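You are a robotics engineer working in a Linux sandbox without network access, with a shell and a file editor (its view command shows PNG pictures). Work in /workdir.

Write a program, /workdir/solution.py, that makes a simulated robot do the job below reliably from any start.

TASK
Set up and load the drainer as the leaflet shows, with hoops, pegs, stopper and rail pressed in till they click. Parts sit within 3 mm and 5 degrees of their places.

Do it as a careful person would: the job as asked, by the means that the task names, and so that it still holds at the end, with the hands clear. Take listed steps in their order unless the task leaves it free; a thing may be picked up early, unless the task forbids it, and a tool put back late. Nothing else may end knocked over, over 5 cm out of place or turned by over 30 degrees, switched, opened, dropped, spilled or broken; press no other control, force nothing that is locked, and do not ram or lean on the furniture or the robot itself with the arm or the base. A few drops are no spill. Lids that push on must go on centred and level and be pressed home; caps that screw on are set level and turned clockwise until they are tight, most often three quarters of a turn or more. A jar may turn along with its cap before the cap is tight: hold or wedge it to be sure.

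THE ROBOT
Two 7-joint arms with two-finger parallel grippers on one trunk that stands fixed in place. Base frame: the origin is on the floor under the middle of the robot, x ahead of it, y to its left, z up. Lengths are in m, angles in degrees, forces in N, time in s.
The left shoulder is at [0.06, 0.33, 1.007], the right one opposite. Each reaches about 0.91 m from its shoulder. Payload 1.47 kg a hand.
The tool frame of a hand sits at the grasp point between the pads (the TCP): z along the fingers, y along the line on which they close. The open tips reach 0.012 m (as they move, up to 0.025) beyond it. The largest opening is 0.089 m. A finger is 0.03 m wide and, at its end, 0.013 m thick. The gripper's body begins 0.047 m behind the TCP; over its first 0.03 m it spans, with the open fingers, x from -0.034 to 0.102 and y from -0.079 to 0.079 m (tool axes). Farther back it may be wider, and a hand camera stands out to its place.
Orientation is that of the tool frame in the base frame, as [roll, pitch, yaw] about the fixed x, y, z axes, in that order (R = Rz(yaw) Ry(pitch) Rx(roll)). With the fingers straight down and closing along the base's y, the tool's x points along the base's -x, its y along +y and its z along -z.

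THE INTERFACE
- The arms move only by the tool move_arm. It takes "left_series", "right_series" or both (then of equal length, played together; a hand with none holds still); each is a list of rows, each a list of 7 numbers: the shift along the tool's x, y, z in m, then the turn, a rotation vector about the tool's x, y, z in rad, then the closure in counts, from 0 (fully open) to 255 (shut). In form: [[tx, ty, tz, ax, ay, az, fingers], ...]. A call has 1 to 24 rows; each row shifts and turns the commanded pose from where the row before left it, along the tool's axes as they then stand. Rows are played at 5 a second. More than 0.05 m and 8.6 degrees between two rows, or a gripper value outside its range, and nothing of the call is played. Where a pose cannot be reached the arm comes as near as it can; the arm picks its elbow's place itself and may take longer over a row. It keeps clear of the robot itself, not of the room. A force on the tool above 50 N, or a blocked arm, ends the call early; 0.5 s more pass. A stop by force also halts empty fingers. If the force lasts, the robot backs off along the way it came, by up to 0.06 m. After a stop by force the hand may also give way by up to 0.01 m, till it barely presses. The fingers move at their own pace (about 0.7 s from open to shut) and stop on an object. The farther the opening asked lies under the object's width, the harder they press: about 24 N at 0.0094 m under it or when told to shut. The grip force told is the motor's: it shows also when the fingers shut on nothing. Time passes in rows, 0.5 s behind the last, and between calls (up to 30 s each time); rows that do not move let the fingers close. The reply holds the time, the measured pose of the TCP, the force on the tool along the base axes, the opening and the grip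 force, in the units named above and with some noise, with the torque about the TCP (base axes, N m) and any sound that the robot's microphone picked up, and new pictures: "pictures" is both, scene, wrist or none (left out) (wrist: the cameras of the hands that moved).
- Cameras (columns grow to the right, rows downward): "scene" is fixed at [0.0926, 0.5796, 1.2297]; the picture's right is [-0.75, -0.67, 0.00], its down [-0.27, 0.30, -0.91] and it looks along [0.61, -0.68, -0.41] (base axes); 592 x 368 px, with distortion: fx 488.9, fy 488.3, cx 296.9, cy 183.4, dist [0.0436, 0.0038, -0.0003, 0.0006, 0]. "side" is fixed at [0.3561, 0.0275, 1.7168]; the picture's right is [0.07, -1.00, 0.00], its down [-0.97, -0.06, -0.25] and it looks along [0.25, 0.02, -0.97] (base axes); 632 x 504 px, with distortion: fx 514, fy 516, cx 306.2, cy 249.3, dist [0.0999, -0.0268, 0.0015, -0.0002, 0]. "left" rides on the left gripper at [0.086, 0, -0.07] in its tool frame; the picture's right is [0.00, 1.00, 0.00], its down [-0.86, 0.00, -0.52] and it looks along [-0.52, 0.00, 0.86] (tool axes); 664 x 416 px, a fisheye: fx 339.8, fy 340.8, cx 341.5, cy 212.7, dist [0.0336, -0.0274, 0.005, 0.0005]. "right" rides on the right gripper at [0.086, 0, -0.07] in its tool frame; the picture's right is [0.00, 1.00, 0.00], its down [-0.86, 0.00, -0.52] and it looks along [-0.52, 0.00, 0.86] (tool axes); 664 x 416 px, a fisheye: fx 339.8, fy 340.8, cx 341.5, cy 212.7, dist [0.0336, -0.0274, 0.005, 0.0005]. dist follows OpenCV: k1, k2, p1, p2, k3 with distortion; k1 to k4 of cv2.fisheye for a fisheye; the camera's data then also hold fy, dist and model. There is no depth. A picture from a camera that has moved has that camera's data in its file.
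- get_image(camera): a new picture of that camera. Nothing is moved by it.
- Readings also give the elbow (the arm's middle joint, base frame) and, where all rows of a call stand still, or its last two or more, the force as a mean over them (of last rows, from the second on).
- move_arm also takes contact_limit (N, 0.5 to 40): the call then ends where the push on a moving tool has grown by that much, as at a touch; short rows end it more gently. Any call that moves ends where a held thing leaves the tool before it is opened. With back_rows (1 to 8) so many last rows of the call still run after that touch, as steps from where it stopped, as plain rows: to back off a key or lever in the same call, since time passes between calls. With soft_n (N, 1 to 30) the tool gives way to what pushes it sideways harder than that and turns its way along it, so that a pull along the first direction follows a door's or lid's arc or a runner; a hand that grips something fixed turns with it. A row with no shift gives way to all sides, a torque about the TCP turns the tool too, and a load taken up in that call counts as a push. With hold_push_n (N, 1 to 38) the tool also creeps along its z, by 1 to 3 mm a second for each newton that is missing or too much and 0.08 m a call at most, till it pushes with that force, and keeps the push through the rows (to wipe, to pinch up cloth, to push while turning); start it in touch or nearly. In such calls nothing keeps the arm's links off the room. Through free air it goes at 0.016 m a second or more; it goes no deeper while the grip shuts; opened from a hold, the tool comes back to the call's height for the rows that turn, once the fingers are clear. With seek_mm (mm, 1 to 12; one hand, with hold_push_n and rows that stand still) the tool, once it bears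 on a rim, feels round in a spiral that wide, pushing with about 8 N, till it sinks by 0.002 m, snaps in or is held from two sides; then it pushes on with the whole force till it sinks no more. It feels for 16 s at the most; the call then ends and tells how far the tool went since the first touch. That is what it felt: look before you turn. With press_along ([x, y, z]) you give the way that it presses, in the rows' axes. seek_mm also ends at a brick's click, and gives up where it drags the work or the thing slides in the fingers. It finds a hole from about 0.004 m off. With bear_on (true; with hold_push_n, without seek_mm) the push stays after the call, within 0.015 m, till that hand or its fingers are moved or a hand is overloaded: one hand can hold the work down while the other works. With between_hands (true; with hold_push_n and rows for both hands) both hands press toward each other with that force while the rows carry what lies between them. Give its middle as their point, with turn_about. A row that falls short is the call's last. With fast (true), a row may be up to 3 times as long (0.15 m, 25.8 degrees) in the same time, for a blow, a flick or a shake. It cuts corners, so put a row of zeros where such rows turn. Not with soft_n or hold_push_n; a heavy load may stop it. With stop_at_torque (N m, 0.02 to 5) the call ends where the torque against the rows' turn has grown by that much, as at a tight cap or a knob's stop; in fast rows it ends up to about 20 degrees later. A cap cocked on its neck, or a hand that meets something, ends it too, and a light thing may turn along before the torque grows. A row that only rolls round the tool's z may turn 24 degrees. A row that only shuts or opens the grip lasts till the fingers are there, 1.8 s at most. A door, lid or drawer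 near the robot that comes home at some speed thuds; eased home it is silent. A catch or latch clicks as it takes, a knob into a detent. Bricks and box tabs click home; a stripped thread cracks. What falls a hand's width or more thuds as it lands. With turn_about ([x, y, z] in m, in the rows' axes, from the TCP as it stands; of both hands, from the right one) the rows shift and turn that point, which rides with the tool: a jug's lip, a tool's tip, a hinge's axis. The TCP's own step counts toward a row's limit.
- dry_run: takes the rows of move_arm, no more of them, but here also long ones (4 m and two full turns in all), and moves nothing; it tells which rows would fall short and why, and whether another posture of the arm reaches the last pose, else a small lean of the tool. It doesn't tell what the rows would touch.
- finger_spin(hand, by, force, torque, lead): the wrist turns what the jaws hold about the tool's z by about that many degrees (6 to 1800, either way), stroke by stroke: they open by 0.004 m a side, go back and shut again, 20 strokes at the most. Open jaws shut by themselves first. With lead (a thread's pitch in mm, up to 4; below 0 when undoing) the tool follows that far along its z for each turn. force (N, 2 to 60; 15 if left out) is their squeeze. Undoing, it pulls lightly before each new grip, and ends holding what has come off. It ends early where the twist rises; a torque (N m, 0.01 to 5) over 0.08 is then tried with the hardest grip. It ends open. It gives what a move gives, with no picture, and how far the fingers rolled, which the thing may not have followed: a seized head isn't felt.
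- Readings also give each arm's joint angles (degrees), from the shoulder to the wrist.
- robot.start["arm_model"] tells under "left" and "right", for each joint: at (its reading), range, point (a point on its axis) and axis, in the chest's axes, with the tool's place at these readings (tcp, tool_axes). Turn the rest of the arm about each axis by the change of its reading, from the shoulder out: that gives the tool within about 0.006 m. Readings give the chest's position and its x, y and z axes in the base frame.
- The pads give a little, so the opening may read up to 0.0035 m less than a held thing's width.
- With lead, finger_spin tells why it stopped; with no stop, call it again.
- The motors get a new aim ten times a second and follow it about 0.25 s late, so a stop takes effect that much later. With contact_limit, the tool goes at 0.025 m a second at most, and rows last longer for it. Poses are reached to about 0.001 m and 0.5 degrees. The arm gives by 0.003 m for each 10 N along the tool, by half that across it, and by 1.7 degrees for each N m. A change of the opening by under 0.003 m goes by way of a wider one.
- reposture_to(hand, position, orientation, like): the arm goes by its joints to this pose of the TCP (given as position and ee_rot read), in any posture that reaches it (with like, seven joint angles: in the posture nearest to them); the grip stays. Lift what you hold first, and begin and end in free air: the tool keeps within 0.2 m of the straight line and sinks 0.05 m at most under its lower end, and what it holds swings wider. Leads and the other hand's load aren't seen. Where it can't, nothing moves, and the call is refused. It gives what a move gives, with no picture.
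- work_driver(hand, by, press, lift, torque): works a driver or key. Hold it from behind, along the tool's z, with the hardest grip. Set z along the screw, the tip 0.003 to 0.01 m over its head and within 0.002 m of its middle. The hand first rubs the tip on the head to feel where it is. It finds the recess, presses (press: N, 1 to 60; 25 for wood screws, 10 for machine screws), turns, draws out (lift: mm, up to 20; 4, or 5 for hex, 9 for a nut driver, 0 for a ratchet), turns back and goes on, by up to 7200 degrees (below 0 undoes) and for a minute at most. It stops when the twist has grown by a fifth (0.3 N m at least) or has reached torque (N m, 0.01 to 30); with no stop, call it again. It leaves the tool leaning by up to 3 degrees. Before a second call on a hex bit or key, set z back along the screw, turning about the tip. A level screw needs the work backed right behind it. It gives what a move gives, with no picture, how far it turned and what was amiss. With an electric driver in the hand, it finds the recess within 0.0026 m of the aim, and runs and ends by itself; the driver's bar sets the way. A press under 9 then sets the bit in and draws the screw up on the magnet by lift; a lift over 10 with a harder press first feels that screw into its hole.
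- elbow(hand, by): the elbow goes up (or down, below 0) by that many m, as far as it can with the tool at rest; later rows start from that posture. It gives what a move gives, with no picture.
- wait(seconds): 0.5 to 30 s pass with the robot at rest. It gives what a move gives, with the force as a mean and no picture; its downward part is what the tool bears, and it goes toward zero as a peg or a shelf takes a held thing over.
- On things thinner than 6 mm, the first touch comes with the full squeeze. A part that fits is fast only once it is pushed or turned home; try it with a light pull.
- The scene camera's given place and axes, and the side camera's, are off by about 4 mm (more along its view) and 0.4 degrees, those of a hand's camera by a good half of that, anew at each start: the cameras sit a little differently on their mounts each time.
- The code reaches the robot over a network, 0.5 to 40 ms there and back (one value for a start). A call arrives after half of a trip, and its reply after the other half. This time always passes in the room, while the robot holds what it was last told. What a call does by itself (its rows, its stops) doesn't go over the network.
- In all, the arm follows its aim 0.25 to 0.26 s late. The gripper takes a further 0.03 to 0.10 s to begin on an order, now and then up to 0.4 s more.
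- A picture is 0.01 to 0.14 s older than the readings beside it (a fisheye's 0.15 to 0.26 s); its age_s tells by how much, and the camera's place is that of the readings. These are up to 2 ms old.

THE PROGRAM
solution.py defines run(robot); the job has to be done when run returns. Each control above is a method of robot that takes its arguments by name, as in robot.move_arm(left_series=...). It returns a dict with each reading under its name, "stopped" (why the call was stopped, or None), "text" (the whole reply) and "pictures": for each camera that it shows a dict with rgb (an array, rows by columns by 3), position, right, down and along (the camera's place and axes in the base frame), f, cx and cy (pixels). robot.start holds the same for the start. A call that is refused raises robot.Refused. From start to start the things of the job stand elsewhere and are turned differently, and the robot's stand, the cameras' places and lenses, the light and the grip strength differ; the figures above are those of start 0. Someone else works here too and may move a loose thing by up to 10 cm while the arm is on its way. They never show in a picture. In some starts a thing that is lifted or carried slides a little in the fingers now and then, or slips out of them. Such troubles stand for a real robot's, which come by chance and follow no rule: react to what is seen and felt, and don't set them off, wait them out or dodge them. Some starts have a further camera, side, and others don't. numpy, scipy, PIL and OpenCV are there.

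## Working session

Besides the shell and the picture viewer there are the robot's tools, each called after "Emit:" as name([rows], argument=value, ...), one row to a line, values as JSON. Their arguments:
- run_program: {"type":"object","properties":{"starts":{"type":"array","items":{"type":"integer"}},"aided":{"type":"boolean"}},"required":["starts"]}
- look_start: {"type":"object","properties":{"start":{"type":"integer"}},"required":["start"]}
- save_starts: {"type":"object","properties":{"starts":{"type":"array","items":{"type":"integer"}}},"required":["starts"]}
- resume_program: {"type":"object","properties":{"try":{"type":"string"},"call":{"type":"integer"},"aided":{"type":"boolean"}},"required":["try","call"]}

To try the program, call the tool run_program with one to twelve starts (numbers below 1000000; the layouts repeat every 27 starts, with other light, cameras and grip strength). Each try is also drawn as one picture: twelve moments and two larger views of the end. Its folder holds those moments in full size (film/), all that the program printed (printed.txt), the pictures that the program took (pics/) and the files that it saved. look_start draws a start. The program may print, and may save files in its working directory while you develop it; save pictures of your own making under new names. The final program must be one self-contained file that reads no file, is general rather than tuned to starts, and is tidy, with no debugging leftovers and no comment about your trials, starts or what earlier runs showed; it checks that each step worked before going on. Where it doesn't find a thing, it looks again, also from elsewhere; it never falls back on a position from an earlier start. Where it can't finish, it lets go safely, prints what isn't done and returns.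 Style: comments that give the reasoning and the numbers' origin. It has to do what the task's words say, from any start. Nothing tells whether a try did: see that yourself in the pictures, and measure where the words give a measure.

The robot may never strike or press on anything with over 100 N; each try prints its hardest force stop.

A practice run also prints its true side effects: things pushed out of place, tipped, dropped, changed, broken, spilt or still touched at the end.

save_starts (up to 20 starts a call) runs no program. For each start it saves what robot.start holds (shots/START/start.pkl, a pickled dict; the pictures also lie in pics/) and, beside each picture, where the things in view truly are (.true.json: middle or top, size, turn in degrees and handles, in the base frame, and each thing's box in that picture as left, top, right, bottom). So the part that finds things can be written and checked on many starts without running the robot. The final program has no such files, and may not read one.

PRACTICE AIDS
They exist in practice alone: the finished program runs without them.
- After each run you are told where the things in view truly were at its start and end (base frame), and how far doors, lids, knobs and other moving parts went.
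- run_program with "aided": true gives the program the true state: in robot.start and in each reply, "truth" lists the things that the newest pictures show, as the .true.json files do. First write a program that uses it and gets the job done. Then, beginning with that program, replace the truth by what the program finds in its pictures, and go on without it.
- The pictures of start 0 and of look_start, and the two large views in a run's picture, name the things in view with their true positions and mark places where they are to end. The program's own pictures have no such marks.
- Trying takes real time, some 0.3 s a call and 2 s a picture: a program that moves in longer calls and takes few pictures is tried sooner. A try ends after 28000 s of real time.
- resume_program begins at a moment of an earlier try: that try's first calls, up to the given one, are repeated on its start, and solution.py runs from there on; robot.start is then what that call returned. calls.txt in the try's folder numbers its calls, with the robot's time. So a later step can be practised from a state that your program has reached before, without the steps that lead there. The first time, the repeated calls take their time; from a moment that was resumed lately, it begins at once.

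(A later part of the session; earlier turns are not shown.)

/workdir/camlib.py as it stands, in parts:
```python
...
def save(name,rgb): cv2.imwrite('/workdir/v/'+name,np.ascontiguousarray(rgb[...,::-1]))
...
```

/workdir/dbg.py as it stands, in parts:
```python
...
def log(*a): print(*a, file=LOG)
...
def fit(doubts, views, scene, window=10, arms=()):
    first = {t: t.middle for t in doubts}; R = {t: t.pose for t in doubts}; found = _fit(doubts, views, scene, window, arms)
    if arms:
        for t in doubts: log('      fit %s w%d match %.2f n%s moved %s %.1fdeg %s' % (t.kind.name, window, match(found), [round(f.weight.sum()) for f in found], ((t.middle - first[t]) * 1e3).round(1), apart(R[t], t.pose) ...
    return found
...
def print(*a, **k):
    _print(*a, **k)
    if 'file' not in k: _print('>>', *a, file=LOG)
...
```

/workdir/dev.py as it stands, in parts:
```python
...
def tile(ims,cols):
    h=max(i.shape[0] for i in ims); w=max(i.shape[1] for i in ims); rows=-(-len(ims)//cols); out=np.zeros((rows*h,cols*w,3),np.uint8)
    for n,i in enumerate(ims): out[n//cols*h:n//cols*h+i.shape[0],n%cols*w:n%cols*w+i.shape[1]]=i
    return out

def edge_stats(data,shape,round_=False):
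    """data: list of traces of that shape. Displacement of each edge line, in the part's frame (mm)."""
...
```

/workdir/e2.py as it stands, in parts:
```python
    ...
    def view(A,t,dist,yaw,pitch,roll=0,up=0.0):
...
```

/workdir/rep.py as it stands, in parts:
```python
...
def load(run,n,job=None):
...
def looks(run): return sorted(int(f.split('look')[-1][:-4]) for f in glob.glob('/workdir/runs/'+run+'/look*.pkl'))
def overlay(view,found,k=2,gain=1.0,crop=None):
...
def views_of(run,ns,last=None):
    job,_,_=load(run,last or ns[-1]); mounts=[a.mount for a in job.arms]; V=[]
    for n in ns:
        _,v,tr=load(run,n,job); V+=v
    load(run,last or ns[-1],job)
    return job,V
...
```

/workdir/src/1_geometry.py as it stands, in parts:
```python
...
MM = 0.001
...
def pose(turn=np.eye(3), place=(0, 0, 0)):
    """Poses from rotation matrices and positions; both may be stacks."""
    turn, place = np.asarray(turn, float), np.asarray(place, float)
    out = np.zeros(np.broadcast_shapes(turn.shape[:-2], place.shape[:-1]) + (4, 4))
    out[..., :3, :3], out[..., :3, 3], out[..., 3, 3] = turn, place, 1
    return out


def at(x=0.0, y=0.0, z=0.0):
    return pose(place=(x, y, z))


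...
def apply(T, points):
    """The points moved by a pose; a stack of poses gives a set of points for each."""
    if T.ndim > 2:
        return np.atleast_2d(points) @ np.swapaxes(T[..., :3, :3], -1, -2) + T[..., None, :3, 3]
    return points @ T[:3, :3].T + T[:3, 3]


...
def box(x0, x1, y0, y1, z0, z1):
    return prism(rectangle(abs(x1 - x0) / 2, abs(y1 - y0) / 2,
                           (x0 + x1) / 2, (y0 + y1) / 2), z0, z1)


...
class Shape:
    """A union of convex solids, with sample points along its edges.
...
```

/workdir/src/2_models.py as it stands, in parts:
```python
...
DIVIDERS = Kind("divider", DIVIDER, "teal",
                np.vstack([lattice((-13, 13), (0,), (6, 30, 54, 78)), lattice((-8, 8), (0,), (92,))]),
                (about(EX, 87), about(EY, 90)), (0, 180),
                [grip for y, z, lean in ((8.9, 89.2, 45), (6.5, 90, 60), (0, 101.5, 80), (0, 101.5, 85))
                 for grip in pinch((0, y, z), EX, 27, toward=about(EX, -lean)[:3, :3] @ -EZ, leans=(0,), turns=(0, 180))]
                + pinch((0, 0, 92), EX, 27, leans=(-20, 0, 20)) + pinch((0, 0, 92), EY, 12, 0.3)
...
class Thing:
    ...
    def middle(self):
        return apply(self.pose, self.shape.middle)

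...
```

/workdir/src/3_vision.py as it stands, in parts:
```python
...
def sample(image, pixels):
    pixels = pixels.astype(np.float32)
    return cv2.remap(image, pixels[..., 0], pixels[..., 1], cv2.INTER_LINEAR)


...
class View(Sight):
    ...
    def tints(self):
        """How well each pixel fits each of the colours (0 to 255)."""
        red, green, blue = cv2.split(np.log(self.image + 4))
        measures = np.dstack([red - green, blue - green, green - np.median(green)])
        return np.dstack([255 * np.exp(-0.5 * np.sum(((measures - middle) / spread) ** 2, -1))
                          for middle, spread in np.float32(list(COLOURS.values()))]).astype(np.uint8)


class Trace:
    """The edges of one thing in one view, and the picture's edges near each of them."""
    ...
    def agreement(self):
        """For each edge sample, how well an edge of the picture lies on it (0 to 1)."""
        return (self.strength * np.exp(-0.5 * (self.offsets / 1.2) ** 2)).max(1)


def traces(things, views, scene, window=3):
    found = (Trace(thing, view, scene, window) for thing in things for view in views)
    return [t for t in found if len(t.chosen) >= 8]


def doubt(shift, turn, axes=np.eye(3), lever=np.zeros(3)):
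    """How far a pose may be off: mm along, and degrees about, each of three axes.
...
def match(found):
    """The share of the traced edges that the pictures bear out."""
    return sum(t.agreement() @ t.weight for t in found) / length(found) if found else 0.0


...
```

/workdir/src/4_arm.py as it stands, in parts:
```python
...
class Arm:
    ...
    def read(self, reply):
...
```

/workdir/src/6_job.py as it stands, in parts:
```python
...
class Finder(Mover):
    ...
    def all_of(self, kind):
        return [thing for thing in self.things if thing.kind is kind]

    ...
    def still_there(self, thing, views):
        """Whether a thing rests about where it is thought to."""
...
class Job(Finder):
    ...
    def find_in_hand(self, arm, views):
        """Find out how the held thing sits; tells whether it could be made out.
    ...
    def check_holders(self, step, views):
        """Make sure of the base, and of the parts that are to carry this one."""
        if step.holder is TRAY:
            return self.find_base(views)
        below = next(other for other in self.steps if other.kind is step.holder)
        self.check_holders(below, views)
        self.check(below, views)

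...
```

View /workdir/v/a.png

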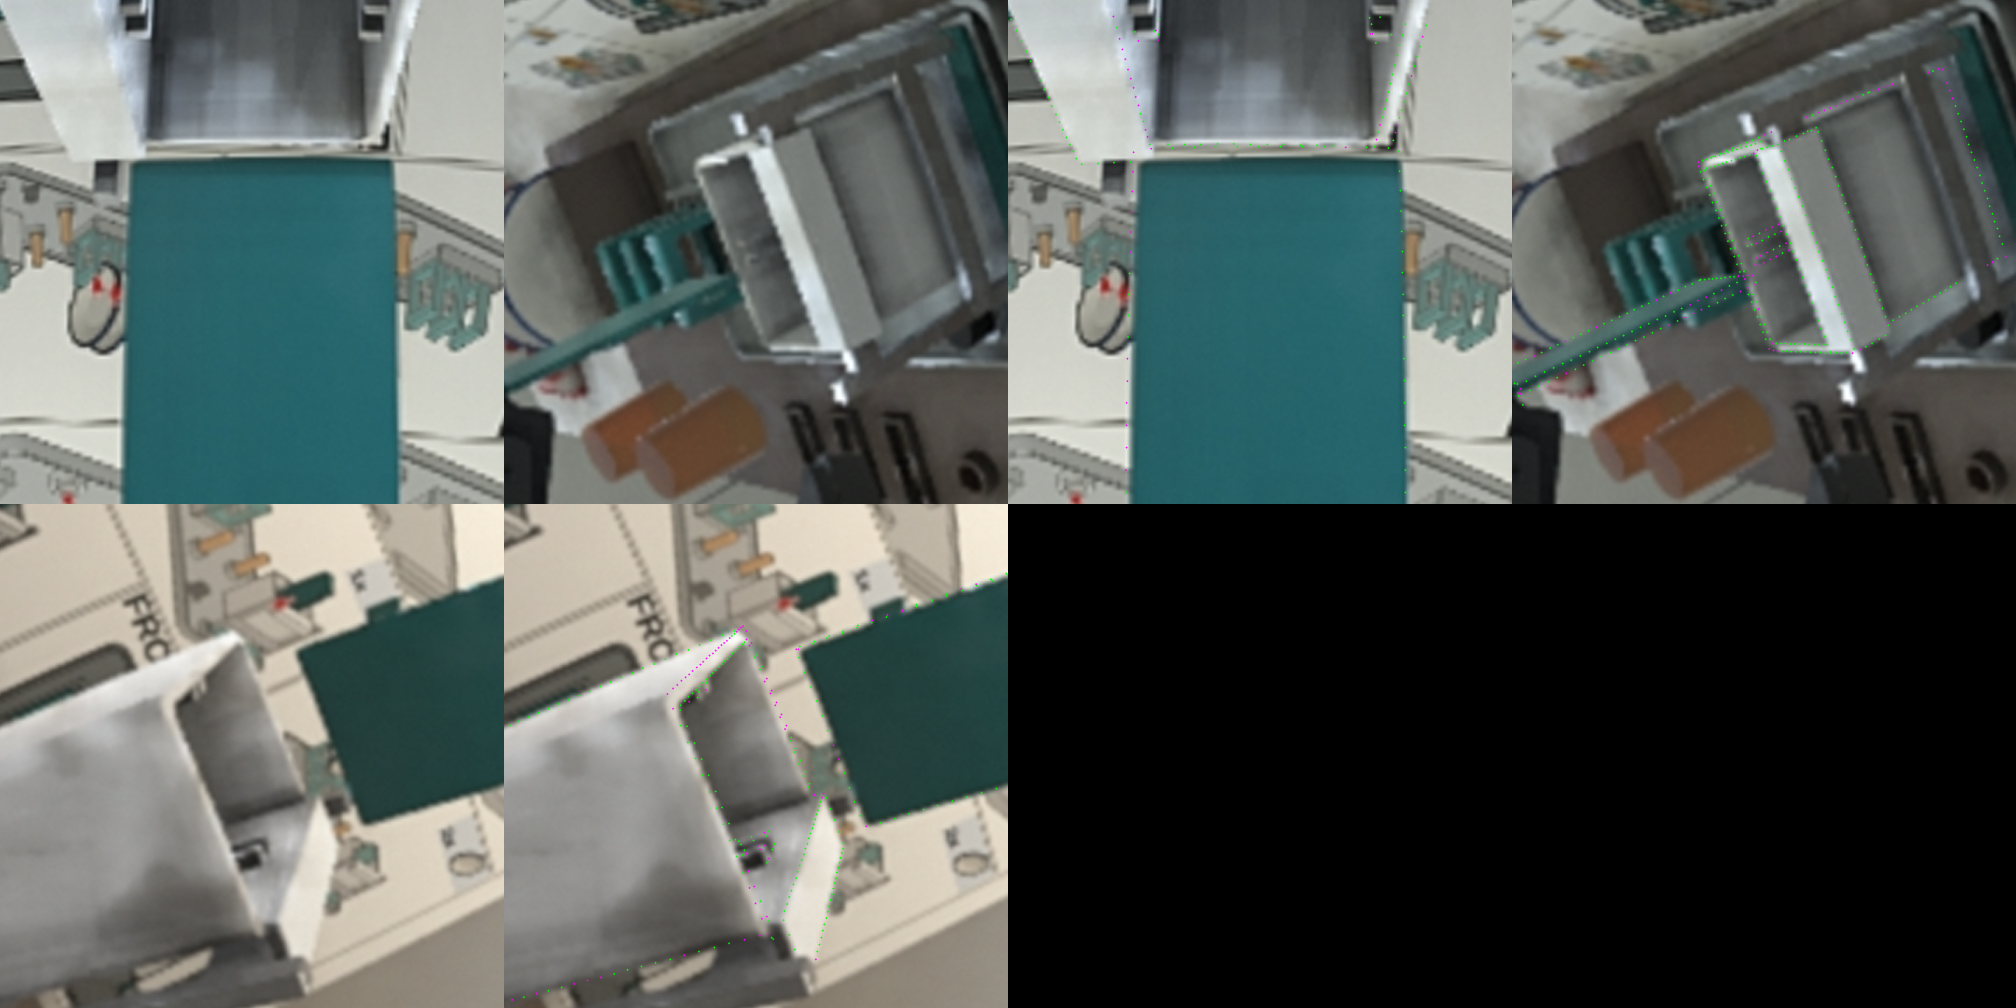

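```bash
cd /workdir; export OMP_NUM_THREADS=1 OPENBLAS_NUM_THREADS=1; cat > t38.py <<'E'
from rep import *
import re
cases=[('036_start9',218,'MISS'),('036_start9',290,'in,pop'),('036_start12',235,'MISS'),('036_start12',295,'MISS'),('036_start12',350,'in'),('036_start19',283,'in'),('036_start22',227,'MISS'),('036_start22',337,'in')]
for run,call,res in cases:
    n=[l for l in looks(run) if l<call][-1]
    L=open('runs/%s/log.txt'%run).read().splitlines()
    i=[k for k,l in enumerate(L) if l.startswith('  #%d '%n)][0]; j=next(k for k in range(i,len(L)) if 'sink divider' in L[k])
    offs=[np.array(re.search(r'\[(.*)\]',L[k]).group(1).split(),float) for k in range(i,j+1) if 'aim divider' in L[k] or 'sink divider' in L[k]]
    job,V,tr=load(run,n); step=job.steps[8]; arm=[a for a in job.arms if a.load][0]; div=arm.load
    job.find_in_hand(arm,V); job.check_holders(step,V); cup=job.steps[7].part
    d0,c0=div.pose,cup.pose; A=c0[:3,:3]
    print(run,n,res,'aimed y %.1f..%.1f'%(offs[0][1],offs[1][1]))
    own=[v for v in V if v.arm is arm]; obs=[v for v in V if v.arm is not arm]
    for name,views in (('both',V),('own',own),('obs',obs)):
        div.pose,cup.pose=d0,c0
        for k in range(2):
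            F=fit({div:doubt(1,1),cup:doubt(1,1)},views,job.things,6)
        ends=np.array([[-18.5,0,0],[18.5,0,0]])*MM; ribs=np.array([[-24,0,80],[13,0,80]])*MM
        if (d0[:3,0]@A[:,0])<0: ends=ends[::-1]
        dd=(apply(div.pose,ends)-apply(d0,ends))@A*1e3; dc=(apply(cup.pose,ribs)-apply(c0,ribs))@A*1e3
        print('   %-5s div y %s z %.1f x %.1f | cup y %s z %.1f x %.1f | rel y %s x %.1f'%(name,dd[:,1].round(1),dd[:,2].mean(),dd[:,0].mean(),dc[:,1].round(1),dc[:,2].mean(),dc[:,0].mean(),(dd-dc)[:,1].round(1),(dd-dc)[:,0].mean()),'m %.2f'%match(F))
E
timeout 500 python3 t38.py
```

```text
036_start9 212 MISS aimed y 0.5..0.3
   both  div y [-0.   1.1] z -0.2 x -0.4 | cup y [ 0.2 -0.1] z -0.2 x -0.1 | rel y [-0.3  1.2] x -0.3 m 0.78
   own   div y [2.6 3. ] z 0.4 x -0.6 | cup y [1.2 0.9] z -0.8 x -0.1 | rel y [1.5 2.1] x -0.5 m 0.84
   obs   div y [0.4 1.6] z 1.0 x -0.4 | cup y [0.3 0. ] z 0.4 x 0.3 | rel y [0.1 1.6] x -0.7 m 0.80
036_start9 281 in,pop aimed y 0.1..0.9
   both  div y [0.1 0.1] z -0.0 x -1.0 | cup y [0.4 0.4] z -0.1 x 0.0 | rel y [-0.3 -0.3] x -1.0 m 0.78
   own   div y [1.3 1. ] z -0.6 x -1.0 | cup y [-0.3 -0.2] z 0.1 x -0.0 | rel y [1.6 1.2] x -1.0 m 0.80
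   obs   div y [-0.6 -0.4] z 0.3 x -0.1 | cup y [0.5 0.8] z -0.1 x -0.8 | rel y [-1.1 -1.2] x 0.6 m 0.80
036_start12 229 MISS aimed y 0.4..-0.0
   both  div y [2.8 2.4] z 0.2 x 1.0 | cup y [-0.3 -0.1] z -0.2 x 0.2 | rel y [3.  2.5] x 0.8 m 0.79
   own   div y [0. 0.] z 0.0 x 0.0 | cup y [0. 0.] z 0.0 x 0.0 | rel y [0. 0.] x 0.0 m 0.00
   obs   div y [2.8 2.4] z 0.2 x 1.0 | cup y [-0.3 -0.1] z -0.2 x 0.2 | rel y [3.  2.5] x 0.8 m 0.79
036_start12 286 MISS aimed y 0.1..0.2
   both  div y [ 0.3 -0.1] z -0.2 x 0.5 | cup y [0. 0.] z -0.1 x -0.2 | rel y [ 0.3 -0.2] x 0.7 m 0.78
   own   div y [2.6 1.8] z -0.4 x -0.3 | cup y [ 0.1 -0. ] z 0.2 x -0.2 | rel y [2.5 1.9] x -0.1 m 0.79
   obs   div y [-0.2 -0.1] z -0.4 x 0.1 | cup y [-0.2  0.1] z -0.3 x -0.6 | rel y [ 0.  -0.2] x 0.7 m 0.82
036_start12 343 in aimed y 0.2..-0.1
   both  div y [0.1 0.1] z -0.1 x 0.4 | cup y [-0.   0.1] z -0.3 x -0.4 | rel y [0.1 0. ] x 0.8 m 0.76
   own   div y [2.9 2.4] z -1.0 x 0.2 | cup y [0. 0.] z -0.5 x -0.4 | rel y [2.9 2.3] x 0.6 m 0.75
   obs   div y [-0.3 -0.2] z -0.2 x -0.1 | cup y [-0.2  0.1] z -0.2 x -0.3 | rel y [-0.1 -0.3] x 0.1 m 0.82
036_start19 279 in aimed y -0.2..0.1
   both  div y [ 0.1 -0.1] z -0.3 x -0.1 | cup y [-0.1 -0. ] z -0.6 x 0.1 | rel y [ 0.2 -0.1] x -0.2 m 0.71
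   own   div y [0.6 0.3] z -2.3 x 0.2 | cup y [-0.4 -0.4] z -0.1 x 0.1 | rel y [1.  0.7] x 0.2 m 0.63
   obs   div y [-0.1 -0.1] z 0.1 x 0.3 | cup y [0.5 0.4] z -0.4 x -0.1 | rel y [-0.6 -0.5] x 0.4 m 0.81
036_start22 223 MISS aimed y -0.5..-0.4
   both  div y [0.3 0.3] z -0.1 x 0.1 | cup y [0.1 0.1] z -0.1 x -0.0 | rel y [0.2 0.2] x 0.1 m 0.71
   own   div y [0.6 0.6] z -0.1 x 0.0 | cup y [0.5 0.3] z -0.1 x -0.0 | rel y [0.1 0.2] x 0.0 m 0.79
   obs   div y [-2.2 -1.7] z -0.5 x -0.3 | cup y [-0.2  0.1] z 0.0 x -0.1 | rel y [-2.  -1.8] x -0.2 m 0.74
036_start22 328 in aimed y 0.3..-0.1
   both  div y [0.1 0.3] z -0.0 x 0.4 | cup y [0. 0.] z 0.0 x -0.0 | rel y [0.  0.2] x 0.4 m 0.73
   own   div y [2.2 2.5] z 0.5 x 0.3 | cup y [1.6 1.6] z -0.6 x -0.1 | rel y [0.6 1. ] x 0.4 m 0.82
   obs   div y [-0.6 -0.1] z 0.5 x -0.3 | cup y [-0.1  0.1] z 0.1 x -0.0 | rel y [-0.6 -0.2] x -0.2 m 0.79
```

```bash
cd /workdir; export OMP_NUM_THREADS=1 OPENBLAS_NUM_THREADS=1; cat src/1_geometry.py | sed -n 100,254p; python3 - <<'E'
import json
for s in (0,11):
    for t in json.load(open('/workdir/shots/%d/pics/000_side.true.json'%s)) if 0 else []: pass
import glob
f=glob.glob('/workdir/shots/0/**/*.true.json',recursive=True); print(f)
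d=json.load(open(f[0]))
for t in (d if isinstance(d,list) else d.get('things',d)):
    print(t)
E
```

```text
def line(start, goal, step=0.04, turn=8.0):
    """Poses on the straight way after start, at most a step and a turn (degrees) apart."""
    distance, angle = apart(start, goal)
    count = int(max(distance / step, angle / turn)) + 1
    return between(start, goal, np.arange(1, count + 1) / count)


# ---------------------------------------------------------------- shapes
# A solid is convex and is given by two rings of corners, in mm, that run
# anticlockwise seen from above: the lower ring and the upper one.

def ring(outline, z):
    return np.column_stack([outline, np.full(len(outline), float(z))])


def rectangle(half_x, half_y, x=0, y=0, corner=0):
    signs = np.array([(1, 1), (-1, 1), (-1, -1), (1, -1)])
    middles = signs * (half_x - corner, half_y - corner) + (x, y)
    if not corner:
        return middles.astype(float)
    angles = np.radians(90 * np.arange(4)[:, None] + (0, 22.5, 45, 67.5, 90))
    arcs = corner * np.stack([np.cos(angles), np.sin(angles)], -1)
    return (middles[:, None] + arcs).reshape(-1, 2)


def circle(radius, x=0, y=0, sides=24):
    angles = np.arange(sides) * 2 * np.pi / sides
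    return np.column_stack([x + radius * np.cos(angles), y + radius * np.sin(angles)])


def prism(outline, z0, z1):
    return ring(outline, z0), ring(outline, z1)


def box(x0, x1, y0, y1, z0, z1):
    return prism(rectangle(abs(x1 - x0) / 2, abs(y1 - y0) / 2,
                           (x0 + x1) / 2, (y0 + y1) / 2), z0, z1)


def cone(r0, r1, z0, z1, sides=24):
    return ring(circle(r0, sides=sides), z0), ring(circle(r1, sides=sides), z1)


def wall(outer, inner, z0, z1):
    """The wall between two outlines, as one solid for each side."""
    return [prism(np.array([outer[i - 1], outer[i], inner[i], inner[i - 1]]), z0, z1)
            for i in range(len(outer))]


def inside(points, low, high):
    within = (points > low) & (points < high)
    return within[..., 0] & within[..., 1] & within[..., 2]


class Shape:
    """A union of convex solids, with sample points along its edges.

    marks are closed lines on faces that look up (the mouth of a socket, a
    painted line): they show as edges but need no solid of their own.
    bevel gives, for a place (x, y, z) on an edge, the radius to which it is rounded.
    """

    def __init__(self, solids, marks=(), spacing=3.0, bevel=lambda x, y, z: 0 * z):
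        self.corners = np.vstack([r for solid in solids for r in solid]) * MM
        self.low, self.high = self.corners.min(0), self.corners.max(0)
        self.middle, self.radius = (self.low + self.high) / 2, np.linalg.norm(self.high - self.low) / 2
        normals, offsets, lines = [], [], []
        for lower, upper in solids:
            sides = unit(np.cross(np.roll(lower, -1, 0) - lower, upper - lower))
            normals.append(np.vstack([sides, -EZ, EZ]))
            offsets.append(np.r_[np.sum(sides * lower, 1), -lower[0, 2], upper[0, 2]] * MM)
            caps = np.tile(EZ, (len(sides), 1))
            lines += [(lower, np.roll(lower, -1, 0), sides, -caps),
                      (upper, np.roll(upper, -1, 0), sides, caps),
                      (lower, upper, np.roll(sides, 1, 0), sides)]
        self.normals, self.offsets = np.vstack(normals), np.concatenate(offsets)
        self.firsts = np.cumsum([0] + [len(n) for n in normals[:-1]])
        self.spacing = spacing * MM
        if spacing:
            self.sample_edges(lines, marks, spacing)
            self.bevels = bevel(*self.points.T / MM) * ~self.smooth * MM

    def sample_edges(self, lines, marks, spacing):
        """Keep, for each sample, its direction and the two faces that meet there."""
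        solid_count = sum(len(line[0]) for line in lines)
        for mark in marks:
            up = np.tile(EZ, (len(mark), 1))
            lines = lines + [(mark, np.roll(mark, -1, 0), up, up)]
        start, end, first, second = (np.vstack(column) for column in zip(*lines))
        length = np.linalg.norm(end - start, axis=1)
        reached = np.cumsum(length)
        stations = np.arange(spacing / 2, reached[-1], spacing)
        i = np.searchsorted(reached, stations)
        along = unit(end - start)[i]
        points = (end[i] - along * (reached[i] - stations)[:, None]) * MM
        first, second, marked = first[i], second[i], i >= solid_count
        smooth = (angle_between(first, second) < 31) & ~marked
        # Probe the three quarters round an edge that its own solid leaves
        # free. With one or all three filled, two solids merely join there.
        filled = sum((self.distance(points + 0.2 * MM * side) < 0).astype(int)
                     for side in (first - second, second - first, first + second))
        buried = self.distance(points + 0.2 * MM * (first + second)) < 0
        keep = np.where(smooth | marked, ~buried, filled == 0)
        self.points, self.along, self.smooth = points[keep], along[keep], smooth[keep]
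        self.first, self.second = first[keep], second[keep]

    def distance(self, points):
        """Signed distance, a little short beyond edges and corners."""
        heights = self.normals @ points.T - self.offsets[:, None]
        return functools.reduce(np.minimum, (faces.max(0) for faces in np.split(heights, self.firsts[1:])))

    def nearest(self, points, far):
        """For each set of points, the least distance from the shape, up to `far`."""
        close = inside(points, self.low - far, self.high + far)
        distances = np.full(close.shape, far)
        if close.any():
            distances[close] = self.distance(points[close])
        return distances.min(-1, initial=far)

    def hides(self, points, eye):
        """Which points the shape hides from the eye (both in its own frame)."""
        rays = eye - points
        share = np.clip(np.sum((self.middle - points) * rays, 1) / np.sum(rays * rays, 1), 0, 1)
        near = np.linalg.norm(points + share[:, None] * rays - self.middle, axis=1) < self.radius
        hidden = np.zeros(len(points), bool)
        if near.any():
            here = points[near] @ self.normals.T - self.offsets
            there = self.normals @ eye - self.offsets
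            with np.errstate(divide="ignore", invalid="ignore"):
                crossing = here / (here - there)
            enters = np.where(here > 0, np.where(there > 0, 2, crossing), 0)
            leaves = np.where(there > 0, crossing, 1)
            crossed = (np.maximum.reduceat(enters, self.firsts, axis=1)
                       < np.minimum.reduceat(leaves, self.firsts, axis=1))
            outside = np.maximum.reduceat(there, self.firsts) > 0   # not the camera's own case
            hidden[near] = crossed[:, outside].any(1)
        return hidden

    def facing(self, eye):
        """Edge samples that face the eye: sharp creases, and the outline of what is round."""
        rays = eye - self.points
        first, second = np.sum(rays * self.first, 1) > 0, np.sum(rays * self.second, 1) > 0
        return np.flatnonzero(np.where(self.smooth | (self.bevels > 0), first != second, first | second))

    def apparent(self, chosen, eye):
        """Where the samples show: a rounded edge does so where the ray grazes it."""
        points, outward = self.points[chosen], self.first[chosen] + self.second[chosen]
        grazed = unit(np.cross(self.along[chosen], eye - points))
        grazed *= np.sign(np.sum(grazed * outward, 1, keepdims=True))
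        return points + self.bevels[chosen, None] * (grazed - outward)

    def skin(self, chosen):
        """The samples lifted just off the surface, so that they do not hide themselves."""
        return self.points[chosen] + 0.3 * MM * (self.first[chosen] + self.second[chosen])
['/workdir/shots/0/pics/000_side.true.json', '/workdir/shots/0/pics/000_scene.true.json', '/workdir/shots/0/pics/000_right.true.json', '/workdir/shots/0/pics/000_left.true.json']
{'name': 'drainer base', 'centre': [0.701, -0.005, 0.767], 'size': [0.27, 0.15, 0.03], 'yaw': -90.0, 'tilt': 0, 'foot_top_z': [0.752, 0.782], 'box': [261, 161, 403, 244]}
{'name': 'hooked cutlery cup', 'centre': [0.711, -0.283, 0.796], 'size': [0.057, 0.074, 0.088], 'yaw': 17.0, 'tilt': 0, 'foot_top_z': [0.752, 0.839], 'box': [455, 173, 516, 224]}
{'name': 'cup divider', 'centre': [0.593, -0.141, 0.756], 'size': [0.037, 0.012, 0.099], 'yaw': 25.0, 'tilt': 87, 'foot_top_z': [0.747, 0.765], 'box': [374, 245, 429, 280]}
{'name': 'saucer', 'centre': [0.716, 0.191, 0.813], 'size': [0.12, 0.12, 0.014], 'yaw': -90.0, 'tilt': 89, 'foot_top_z': [0.753, 0.873], 'box': [223, 146, 238, 212]}
{'name': 'saucer', 'centre': [0.716, 0.256, 0.813], 'size': [0.12, 0.12, 0.014], 'yaw': -90.0, 'tilt': 89, 'foot_top_z': [0.753, 0.873], 'box': [188, 144, 203, 210]}
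{'name': 'amber tea glass', 'centre': [0.571, 0.185, 0.788], 'size': [0.056, 0.055, 0.072], 'yaw': -90.0, 'tilt': 180, 'foot_top_z': [0.752, 0.824], 'box': [212, 240, 245, 277]}
{'name': 'amber tea glass', 'centre': [0.571, 0.275, 0.788], 'size': [0.056, 0.055, 0.072], 'yaw': -90.0, 'tilt': 180, 'foot_top_z': [0.752, 0.824], 'box': [161, 237, 199, 274]}
{'name': 'saucer hoop', 'centre': [0.561, 0.105, 0.791], 'size': [0.012, 0.05, 0.078], 'yaw': -90.0, 'tilt': 0, 'foot_top_z': [0.752, 0.83], 'box': [265, 247, 276, 283]}
{'name': 'saucer hoop', 'centre': [0.561, 0.06, 0.791], 'size': [0.012, 0.05, 0.078], 'yaw': -90.0, 'tilt': 0, 'foot_top_z': [0.752, 0.83], 'box': [290, 248, 300, 284]}
{'name': 'saucer hoop', 'centre': [0.561, 0.015, 0.791], 'size': [0.012, 0.05, 0.078], 'yaw': -90.0, 'tilt': 0, 'foot_top_z': [0.752, 0.83], 'box': [315, 250, 324, 285]}
{'name': 'orange peg', 'centre': [0.561, -0.035, 0.781], 'size': [0.014, 0.014, 0.058], 'yaw': -90.0, 'tilt': 0, 'foot_top_z': [0.752, 0.81], 'box': [341, 265, 351, 277]}
{'name': 'orange peg', 'centre': [0.561, -0.08, 0.781], 'size': [0.014, 0.014, 0.058], 'yaw': -90.0, 'tilt': 0, 'foot_top_z': [0.752, 0.81], 'box': [365, 266, 376, 279]}
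{'name': 'black drain stopper', 'centre': [0.607, -0.322, 0.764], 'size': [0.018, 0.018, 0.024], 'yaw': 60.0, 'tilt': 0, 'foot_top_z': [0.752, 0.776], 'box': [494, 253, 507, 264]}
{'name': 'steel rail', 'centre': [0.711, -0.19, 0.812], 'size': [0.012, 0.1, 0.12], 'yaw': -90.0, 'tilt': 0, 'foot_top_z': [0.752, 0.872], 'box': [424, 155, 445, 228]}
```

```bash
cd /workdir; export OMP_NUM_THREADS=1 OPENBLAS_NUM_THREADS=1; cat > t39.py <<'E'
from rep import *
ims=[]
for run,n in (('036_start9',212),('036_start9',203),('036_start22',223),('036_start19',279),('036_start12',286),('036_start12',229)):
    job,V,tr=load(run,n); div=job.all_of(DIVIDERS)[0]; arm=([a for a in job.arms if a.load] or [None])[0]
    if arm: job.find_in_hand(arm,V)
    else: job.still_there(div,V)
    F=traces([div],V,job.things); c=apply(div.pose,np.array([0,0,20])*MM)
    for v in V: ims.append(overlay(v,F,6,1.3,(c,70 if v.arm is arm else 40)) if v.arm is not arm else cv2.resize(overlay(v,F,4,1.3,(c,80)),(480,480),interpolation=cv2.INTER_AREA))
save('a.png',tile(ims,4))
E
timeout 500 python3 t39.py
```

```text
(no output)
```

View /workdir/v/a.png

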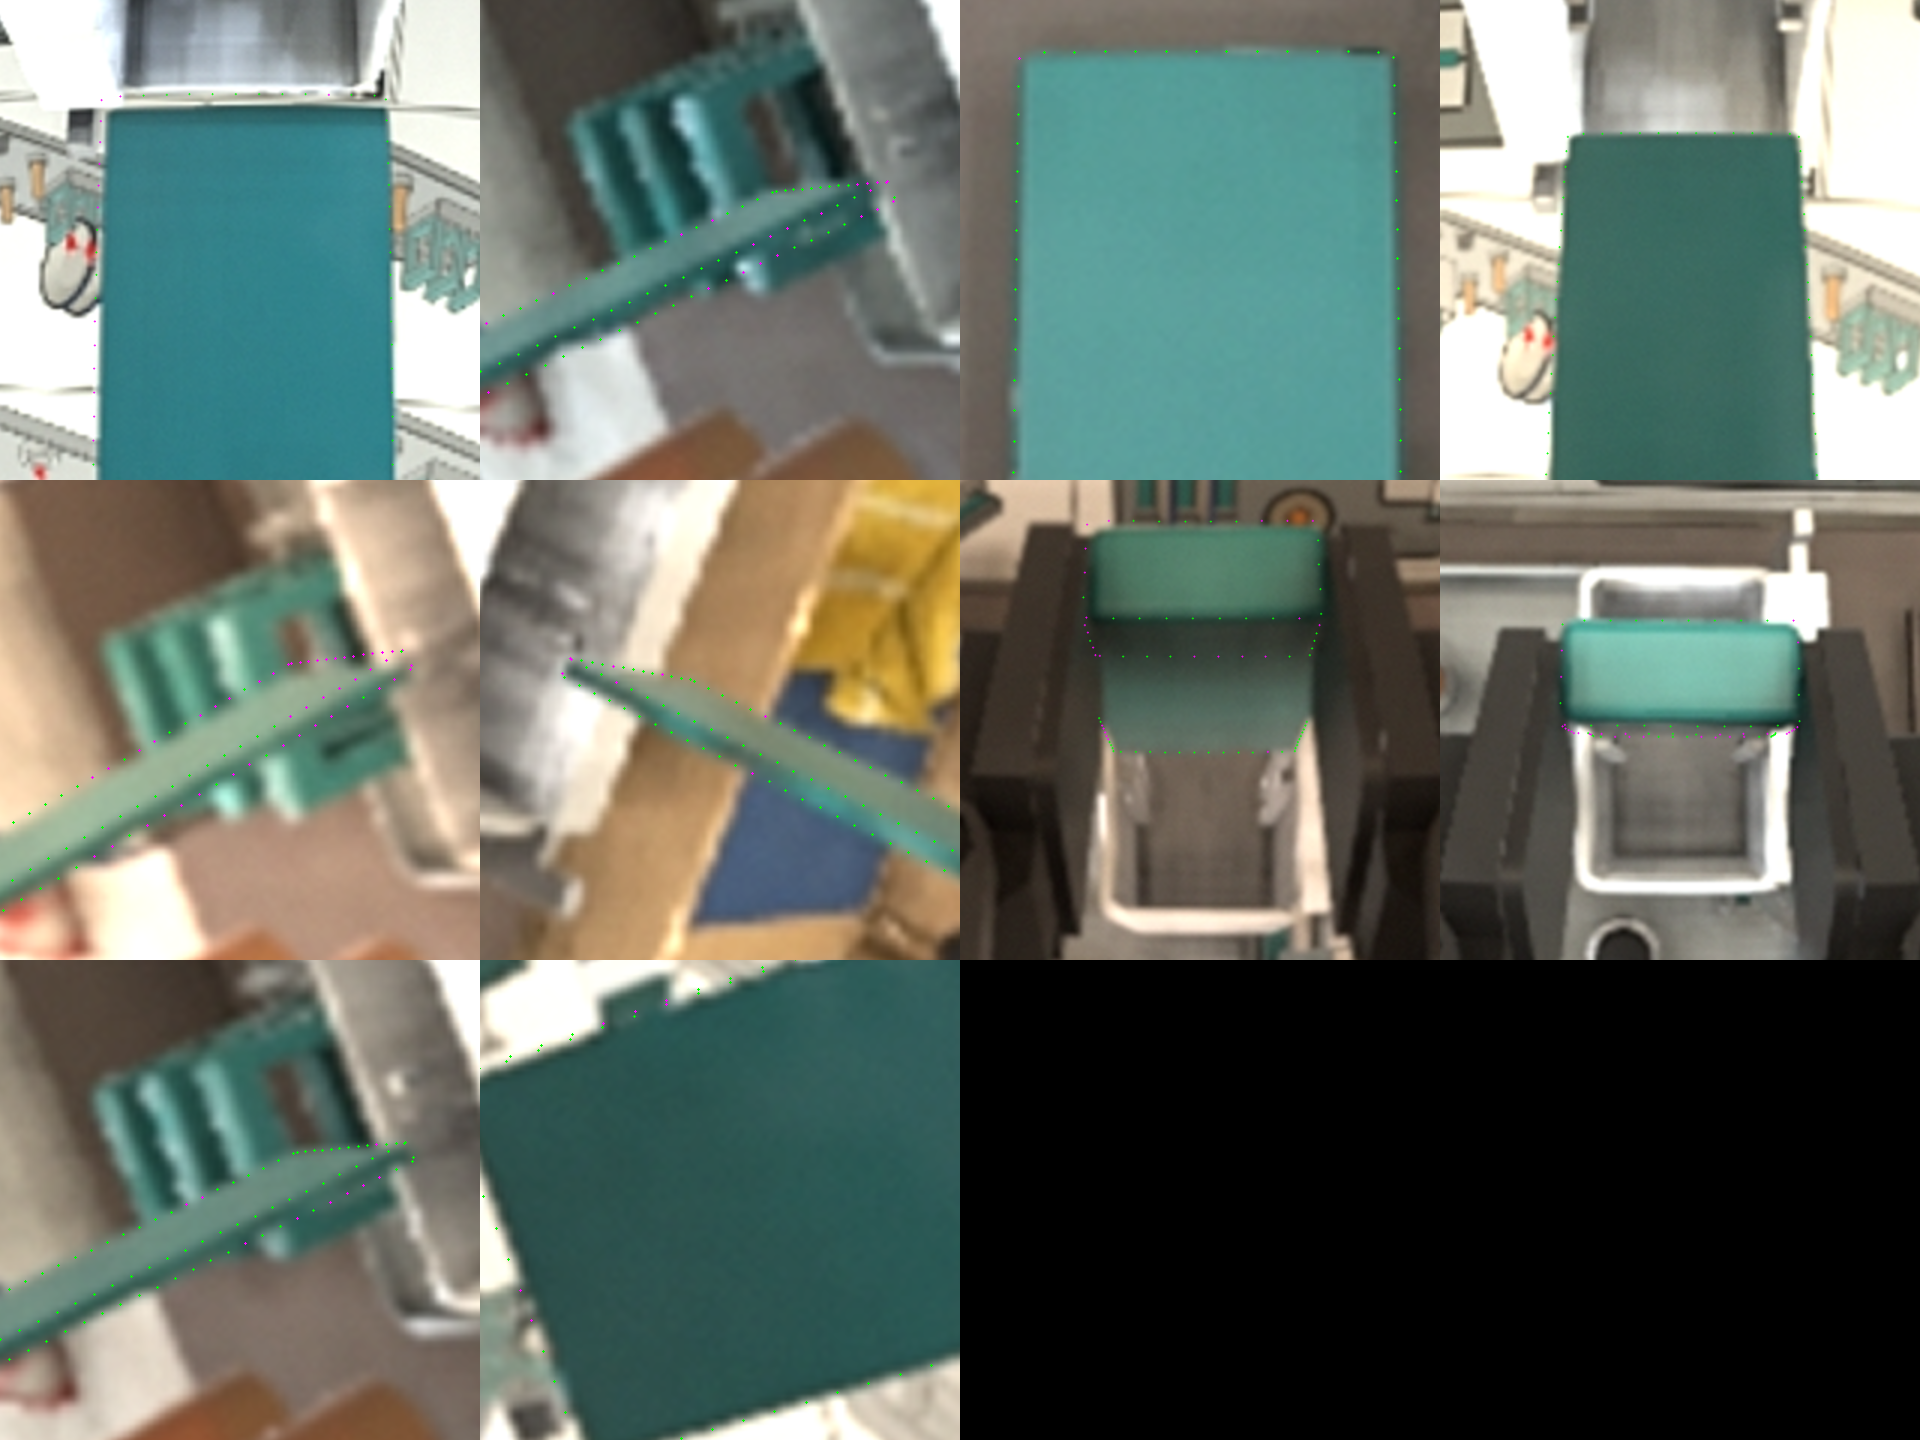

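```bash
cd /workdir; export OMP_NUM_THREADS=1 OPENBLAS_NUM_THREADS=1; cat > t40.py <<'E'
from rep import *
runs=['036_start9','036_start12','036_start19','036_start22','035_start10','035_start14','035_start17','035_start18']
data=[]
for run in runs:
    L=open('runs/%s/log.txt'%run).read().splitlines(); Ls=looks(run)
    i=[k for k,l in enumerate(L) if 'fetch divider' in l]
    if not i: continue
    call=int(next(l for l in L[i[0]:] if l.startswith('  #')).split()[0][1:]); n=[l for l in Ls if l>=call][0]
    job,V=views_of(run,Ls[:8]+[n],n); div=job.all_of(DIVIDERS)[0]
    data.append((job,V,div,div.pose))
def test(w,r,rh,t=1.5,stats=False):
    S=Shape([box(-w,w,-t,t,0,84),box(-13.5,13.5,-6,6,84,99)],bevel=lambda x,y,z: np.where(z>83.9,rh,r))
    A=[];out=[]
    for job,V,div,p in data:
        div.shape=S; div.pose=p
        F=fit({div:doubt((1,1,0.5),(0.3,0.3,1))},V+V[-1:]*2,job.things,5); A+=F; out.append((div.middle[2]-job.board.pose[2,3])*1e3)
    res=np.concatenate([f.offsets[np.arange(len(f.offsets)),np.argmax(f.strength*np.exp(-0.5*(f.offsets/1.2)**2),1)][f.agreement()>0.3] for f in A])
    print(w,r,rh,t,'match %.3f rms %.3f'%(match(A),res.std()),np.round(out,1))
    if stats: edge_stats(A,S)
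test(18.5,0,0,stats=True)
for w in (18.5,18.25):
    for r in (0,0.75,1.5): test(w,r,2)
E
timeout 550 python3 t40.py
```

```text
18.5 0 0 1.5 match 0.804 rms 0.670 [3.7 3.5 3.5 3.5 3.4 3.9]Traceback (most recent call last):
  File "/workdir/t40.py", line 20, in <module>
    test(18.5,0,0,stats=True)
    ~~~~^^^^^^^^^^^^^^^^^^^^^
  File "/workdir/t40.py", line 19, in test
    if stats: edge_stats(A,S)
              ~~~~~~~~~~^^^^^
  File "/workdir/dev.py", line 54, in edge_stats
    sl=t.slope@t.T[:3,:3]*MM
               ^^^
AttributeError: 'Trace' object has no attribute 'T'
```

```bash
cd /workdir; export OMP_NUM_THREADS=1 OPENBLAS_NUM_THREADS=1; sed -i 's/t.slope@t.T\[:3,:3\]/t.slope@t.thing.pose[:3,:3]/' dev.py; timeout 550 python3 t40.py
```

```text
18.5 0 0 1.5 match 0.804 rms 0.670 [3.7 3.5 3.5 3.5 3.4 3.9]
    ('x-13.5', 'y6.0') n 42 seen 0.87 [-0.22 -0.42] sd [0.7 3. ]
    ('x-13.5', 'z99.0') n 15 seen 0.78 [-0.27 -0.31] sd [0.7 2. ]
    ('x-18.5', 'y-1.5') n 63 seen 0.83 [0.5  0.21] sd [1.8 3.4]
    ('x-18.5', 'y1.5') n 227 seen 0.96 [0.04 0.07] sd [0.8 2.8]
    ('x13.5', 'y6.0') n 41 seen 0.91 [ 0.18 -0.07] sd [0.7 3.1]
    ('x18.5', 'y-1.5') n 35 seen 0.79 [-0.16  0.16] sd [1.4 4. ]
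    ('x18.5', 'y1.5') n 218 seen 0.95 [-0.1   0.33] sd [0.8 3.1]
    ('y-6.0', 'z99.0') n 39 seen 0.82 [ 0.46 -0.19] sd [1.2 1.1]
    ('y1.5', 'z0.0') n 94 seen 0.92 [-0.33  0.24] sd [1.6 1. ]
    ('y1.5', 'z84.0') n 26 seen 0.61 [-0.36 -0.83] sd [1.2 1. ]
    ('y6.0', 'z84.0') n 85 seen 0.78 [-0.01 -0.09] sd [1.3 0.8]
    ('y6.0', 'z99.0') n 85 seen 0.89 [-0.58  0.03] sd [1.2 0.8]
18.5 0 2 1.5 match 0.828 rms 0.655 [4.  3.6 3.4 3.7 4.  4.1]
18.5 0.75 2 1.5 match 0.831 rms 0.662 [4.3 3.8 3.7 4.3 4.4 4.4]
18.5 1.5 2 1.5 match 0.839 rms 0.630 [4.6 4.  3.9 4.5 4.7 4.8]
18.25 0 2 1.5 match 0.815 rms 0.661 [4.2 3.6 3.5 3.9 4.3 4.4]
18.25 0.75 2 1.5 match 0.817 rms 0.660 [4.6 3.9 3.8 4.5 4.8 4.9]
18.25 1.5 2 1.5 match 0.817 rms 0.663 [4.9 4.1 3.9 4.6 5.  5.2]
```

```bash
cd /workdir; export OMP_NUM_THREADS=1 OPENBLAS_NUM_THREADS=1; cp -r src src_bak_ctx3; cat > t41.py <<'E'
from rep import *
import re
exec(open('t38.py').read().split('for run,call')[0].split('import re')[1])
NEW=Shape([box(-18.5,18.5,-1.5,1.5,0,84),box(-13.5,13.5,-6,6,84,99)],bevel=lambda x,y,z: np.where(z>83.9,2,1.2))
old=Trace.find_peaks
def find_peaks(self,window):
    old(self,window)
    if COL and self.thing.kind is DIVIDERS:
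        T=self.view.tints[...,self.thing.kind.colour].astype(np.float32)/255
        t=np.maximum(*[sample(T,self.pixels[:,None]+(self.offsets+s)[...,None]*self.normal[:,None]) for s in (-1.5,1.5)])
        t=(t+0.03)*(self.strength>0); self.strength=self.strength*np.minimum(1,3*t/np.maximum(t.max(1,keepdims=True),1e-3))
Trace.find_peaks=find_peaks
for run,call,res in cases:
    n=[l for l in looks(run) if l<call][-1]; COL=False
    L=open('runs/%s/log.txt'%run).read().splitlines()
    i=[k for k,l in enumerate(L) if l.startswith('  #%d '%n)][0]; j=next(k for k in range(i,len(L)) if 'sink divider' in L[k])
    offs=[np.array(re.search(r'\[(.*)\]',L[k]).group(1).split(),float) for k in range(i,j+1) if 'aim divider' in L[k] or 'sink divider' in L[k]]
    job,V,tr=load(run,n); step=job.steps[8]; arm=[a for a in job.arms if a.load][0]; div=arm.load; prior=div.pose
    job.find_in_hand(arm,V); job.check_holders(step,V); cup=job.steps[7].part
    d0,c0=div.pose,cup.pose; A=c0[:3,:3]
    print(run,n,res,'aimed y %.1f..%.1f x %.1f..%.1f'%(offs[0][1],offs[1][1],offs[0][0],offs[1][0]))
    own=[v for v in V if v.arm is arm]; obs=[v for v in V if v.arm is not arm]; div.shape=NEW
    axes=arm.pose[:3,:3]; lever=div.middle-(arm.pose@at(z=0.015))[:3,3]
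    for COL in (False,True):
      for name,views in (('both',V),('own',own),('obs',obs)):
        div.pose,cup.pose=prior,c0
        for sp,w in ((doubt((2,0.2,2),(0.3,3,0.3),axes,lever),18),(doubt((1,0.2,1),(0.3,1,0.3),axes,lever),6)): F=fit({div:sp},views,job.things,w)
        ends=np.array([[-18.5,0,0],[18.5,0,0]])*MM
        if (d0[:3,0]@A[:,0])<0: ends=ends[::-1]
        dd=(apply(div.pose,ends)-apply(d0,ends))@A*1e3
        print('   %-4s y %4.1f z %4.1f x %4.1f m %.2f'%(name,dd[:,1].mean(),dd[:,2].mean(),dd[:,0].mean(),match(F)),end=' |')
      print()
E
timeout 550 python3 t41.py
```

```text
036_start9 212 MISS aimed y 0.5..0.3 x 0.4..0.4
   both y  1.5 z  0.5 x -0.6 m 0.85 |   own  y  2.2 z  0.3 x -0.6 m 0.92 |   obs  y  0.9 z  1.4 x -0.0 m 0.68 |
   both y  1.5 z  0.5 x -0.6 m 0.85 |   own  y  2.2 z  0.3 x -0.6 m 0.92 |   obs  y  0.8 z  1.4 x -0.0 m 0.69 |
036_start9 281 in,pop aimed y 0.1..0.9 x -0.1..-0.7
   both y -0.5 z -0.1 x -1.1 m 0.85 |   own  y -0.4 z -0.1 x -1.0 m 0.90 |   obs  y -0.4 z  0.1 x -0.1 m 0.71 |
   both y -0.5 z -0.1 x -1.1 m 0.85 |   own  y -0.4 z -0.1 x -1.0 m 0.90 |   obs  y -0.5 z  0.1 x -0.1 m 0.71 |
036_start12 229 MISS aimed y 0.4..-0.0 x 0.3..0.2
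   both y  1.8 z  0.0 x  0.9 m 0.97 |   own  y -0.7 z  0.1 x -0.0 m 0.00 |   obs  y  1.8 z  0.0 x  0.9 m 0.97 |
   both y  1.8 z  0.0 x  0.9 m 0.97 |   own  y -0.7 z  0.1 x -0.0 m 0.00 |   obs  y  1.8 z  0.0 x  0.9 m 0.97 |
036_start12 286 MISS aimed y 0.1..0.2 x -0.3..-0.9
   both y  0.1 z -0.7 x  0.4 m 0.71 |   own  y  5.1 z -1.3 x  0.1 m 0.81 |   obs  y -0.3 z -0.7 x  0.0 m 0.77 |
   both y  0.0 z -0.7 x  0.4 m 0.70 |   own  y  5.1 z -1.4 x  0.2 m 0.81 |   obs  y -0.3 z -0.6 x  0.0 m 0.77 |
036_start12 343 in aimed y 0.2..-0.1 x 0.2..-0.4
   both y  0.0 z -0.5 x  0.1 m 0.66 |   own  y  6.4 z -0.9 x  0.1 m 0.78 |   obs  y -0.1 z -0.4 x -0.0 m 0.74 |
   both y  0.0 z -0.5 x  0.1 m 0.66 |   own  y  7.2 z  0.2 x -0.1 m 0.79 |   obs  y -0.1 z -0.4 x -0.0 m 0.74 |
036_start19 279 in aimed y -0.2..0.1 x 0.1..-0.1
   both y -0.3 z  0.3 x  0.3 m 0.76 |   own  y -0.5 z  1.4 x  0.3 m 0.70 |   obs  y -0.2 z -0.2 x  0.0 m 0.86 |
   both y -0.3 z  0.2 x  0.3 m 0.76 |   own  y -0.5 z  1.5 x  0.3 m 0.70 |   obs  y -0.2 z -0.2 x  0.0 m 0.86 |
036_start22 223 MISS aimed y -0.5..-0.4 x 0.4..0.5
   both y -0.4 z -0.2 x  0.0 m 0.80 |   own  y -0.2 z -0.2 x -0.0 m 0.89 |   obs  y -2.2 z -0.7 x -0.0 m 0.67 |
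   both y -0.4 z -0.2 x  0.0 m 0.80 |   own  y -0.2 z -0.2 x -0.0 m 0.89 |   obs  y -2.2 z -0.7 x -0.0 m 0.67 |
036_start22 328 in aimed y 0.3..-0.1 x -0.8..-0.3
   both y  0.9 z  0.6 x  0.3 m 0.83 |   own  y  1.8 z  0.4 x  0.3 m 0.90 |   obs  y -0.4 z  0.2 x -0.1 m 0.78 |
   both y  0.9 z  0.6 x  0.3 m 0.83 |   own  y  1.8 z  0.4 x  0.3 m 0.90 |   obs  y -0.4 z  0.2 x -0.1 m 0.79 |
```

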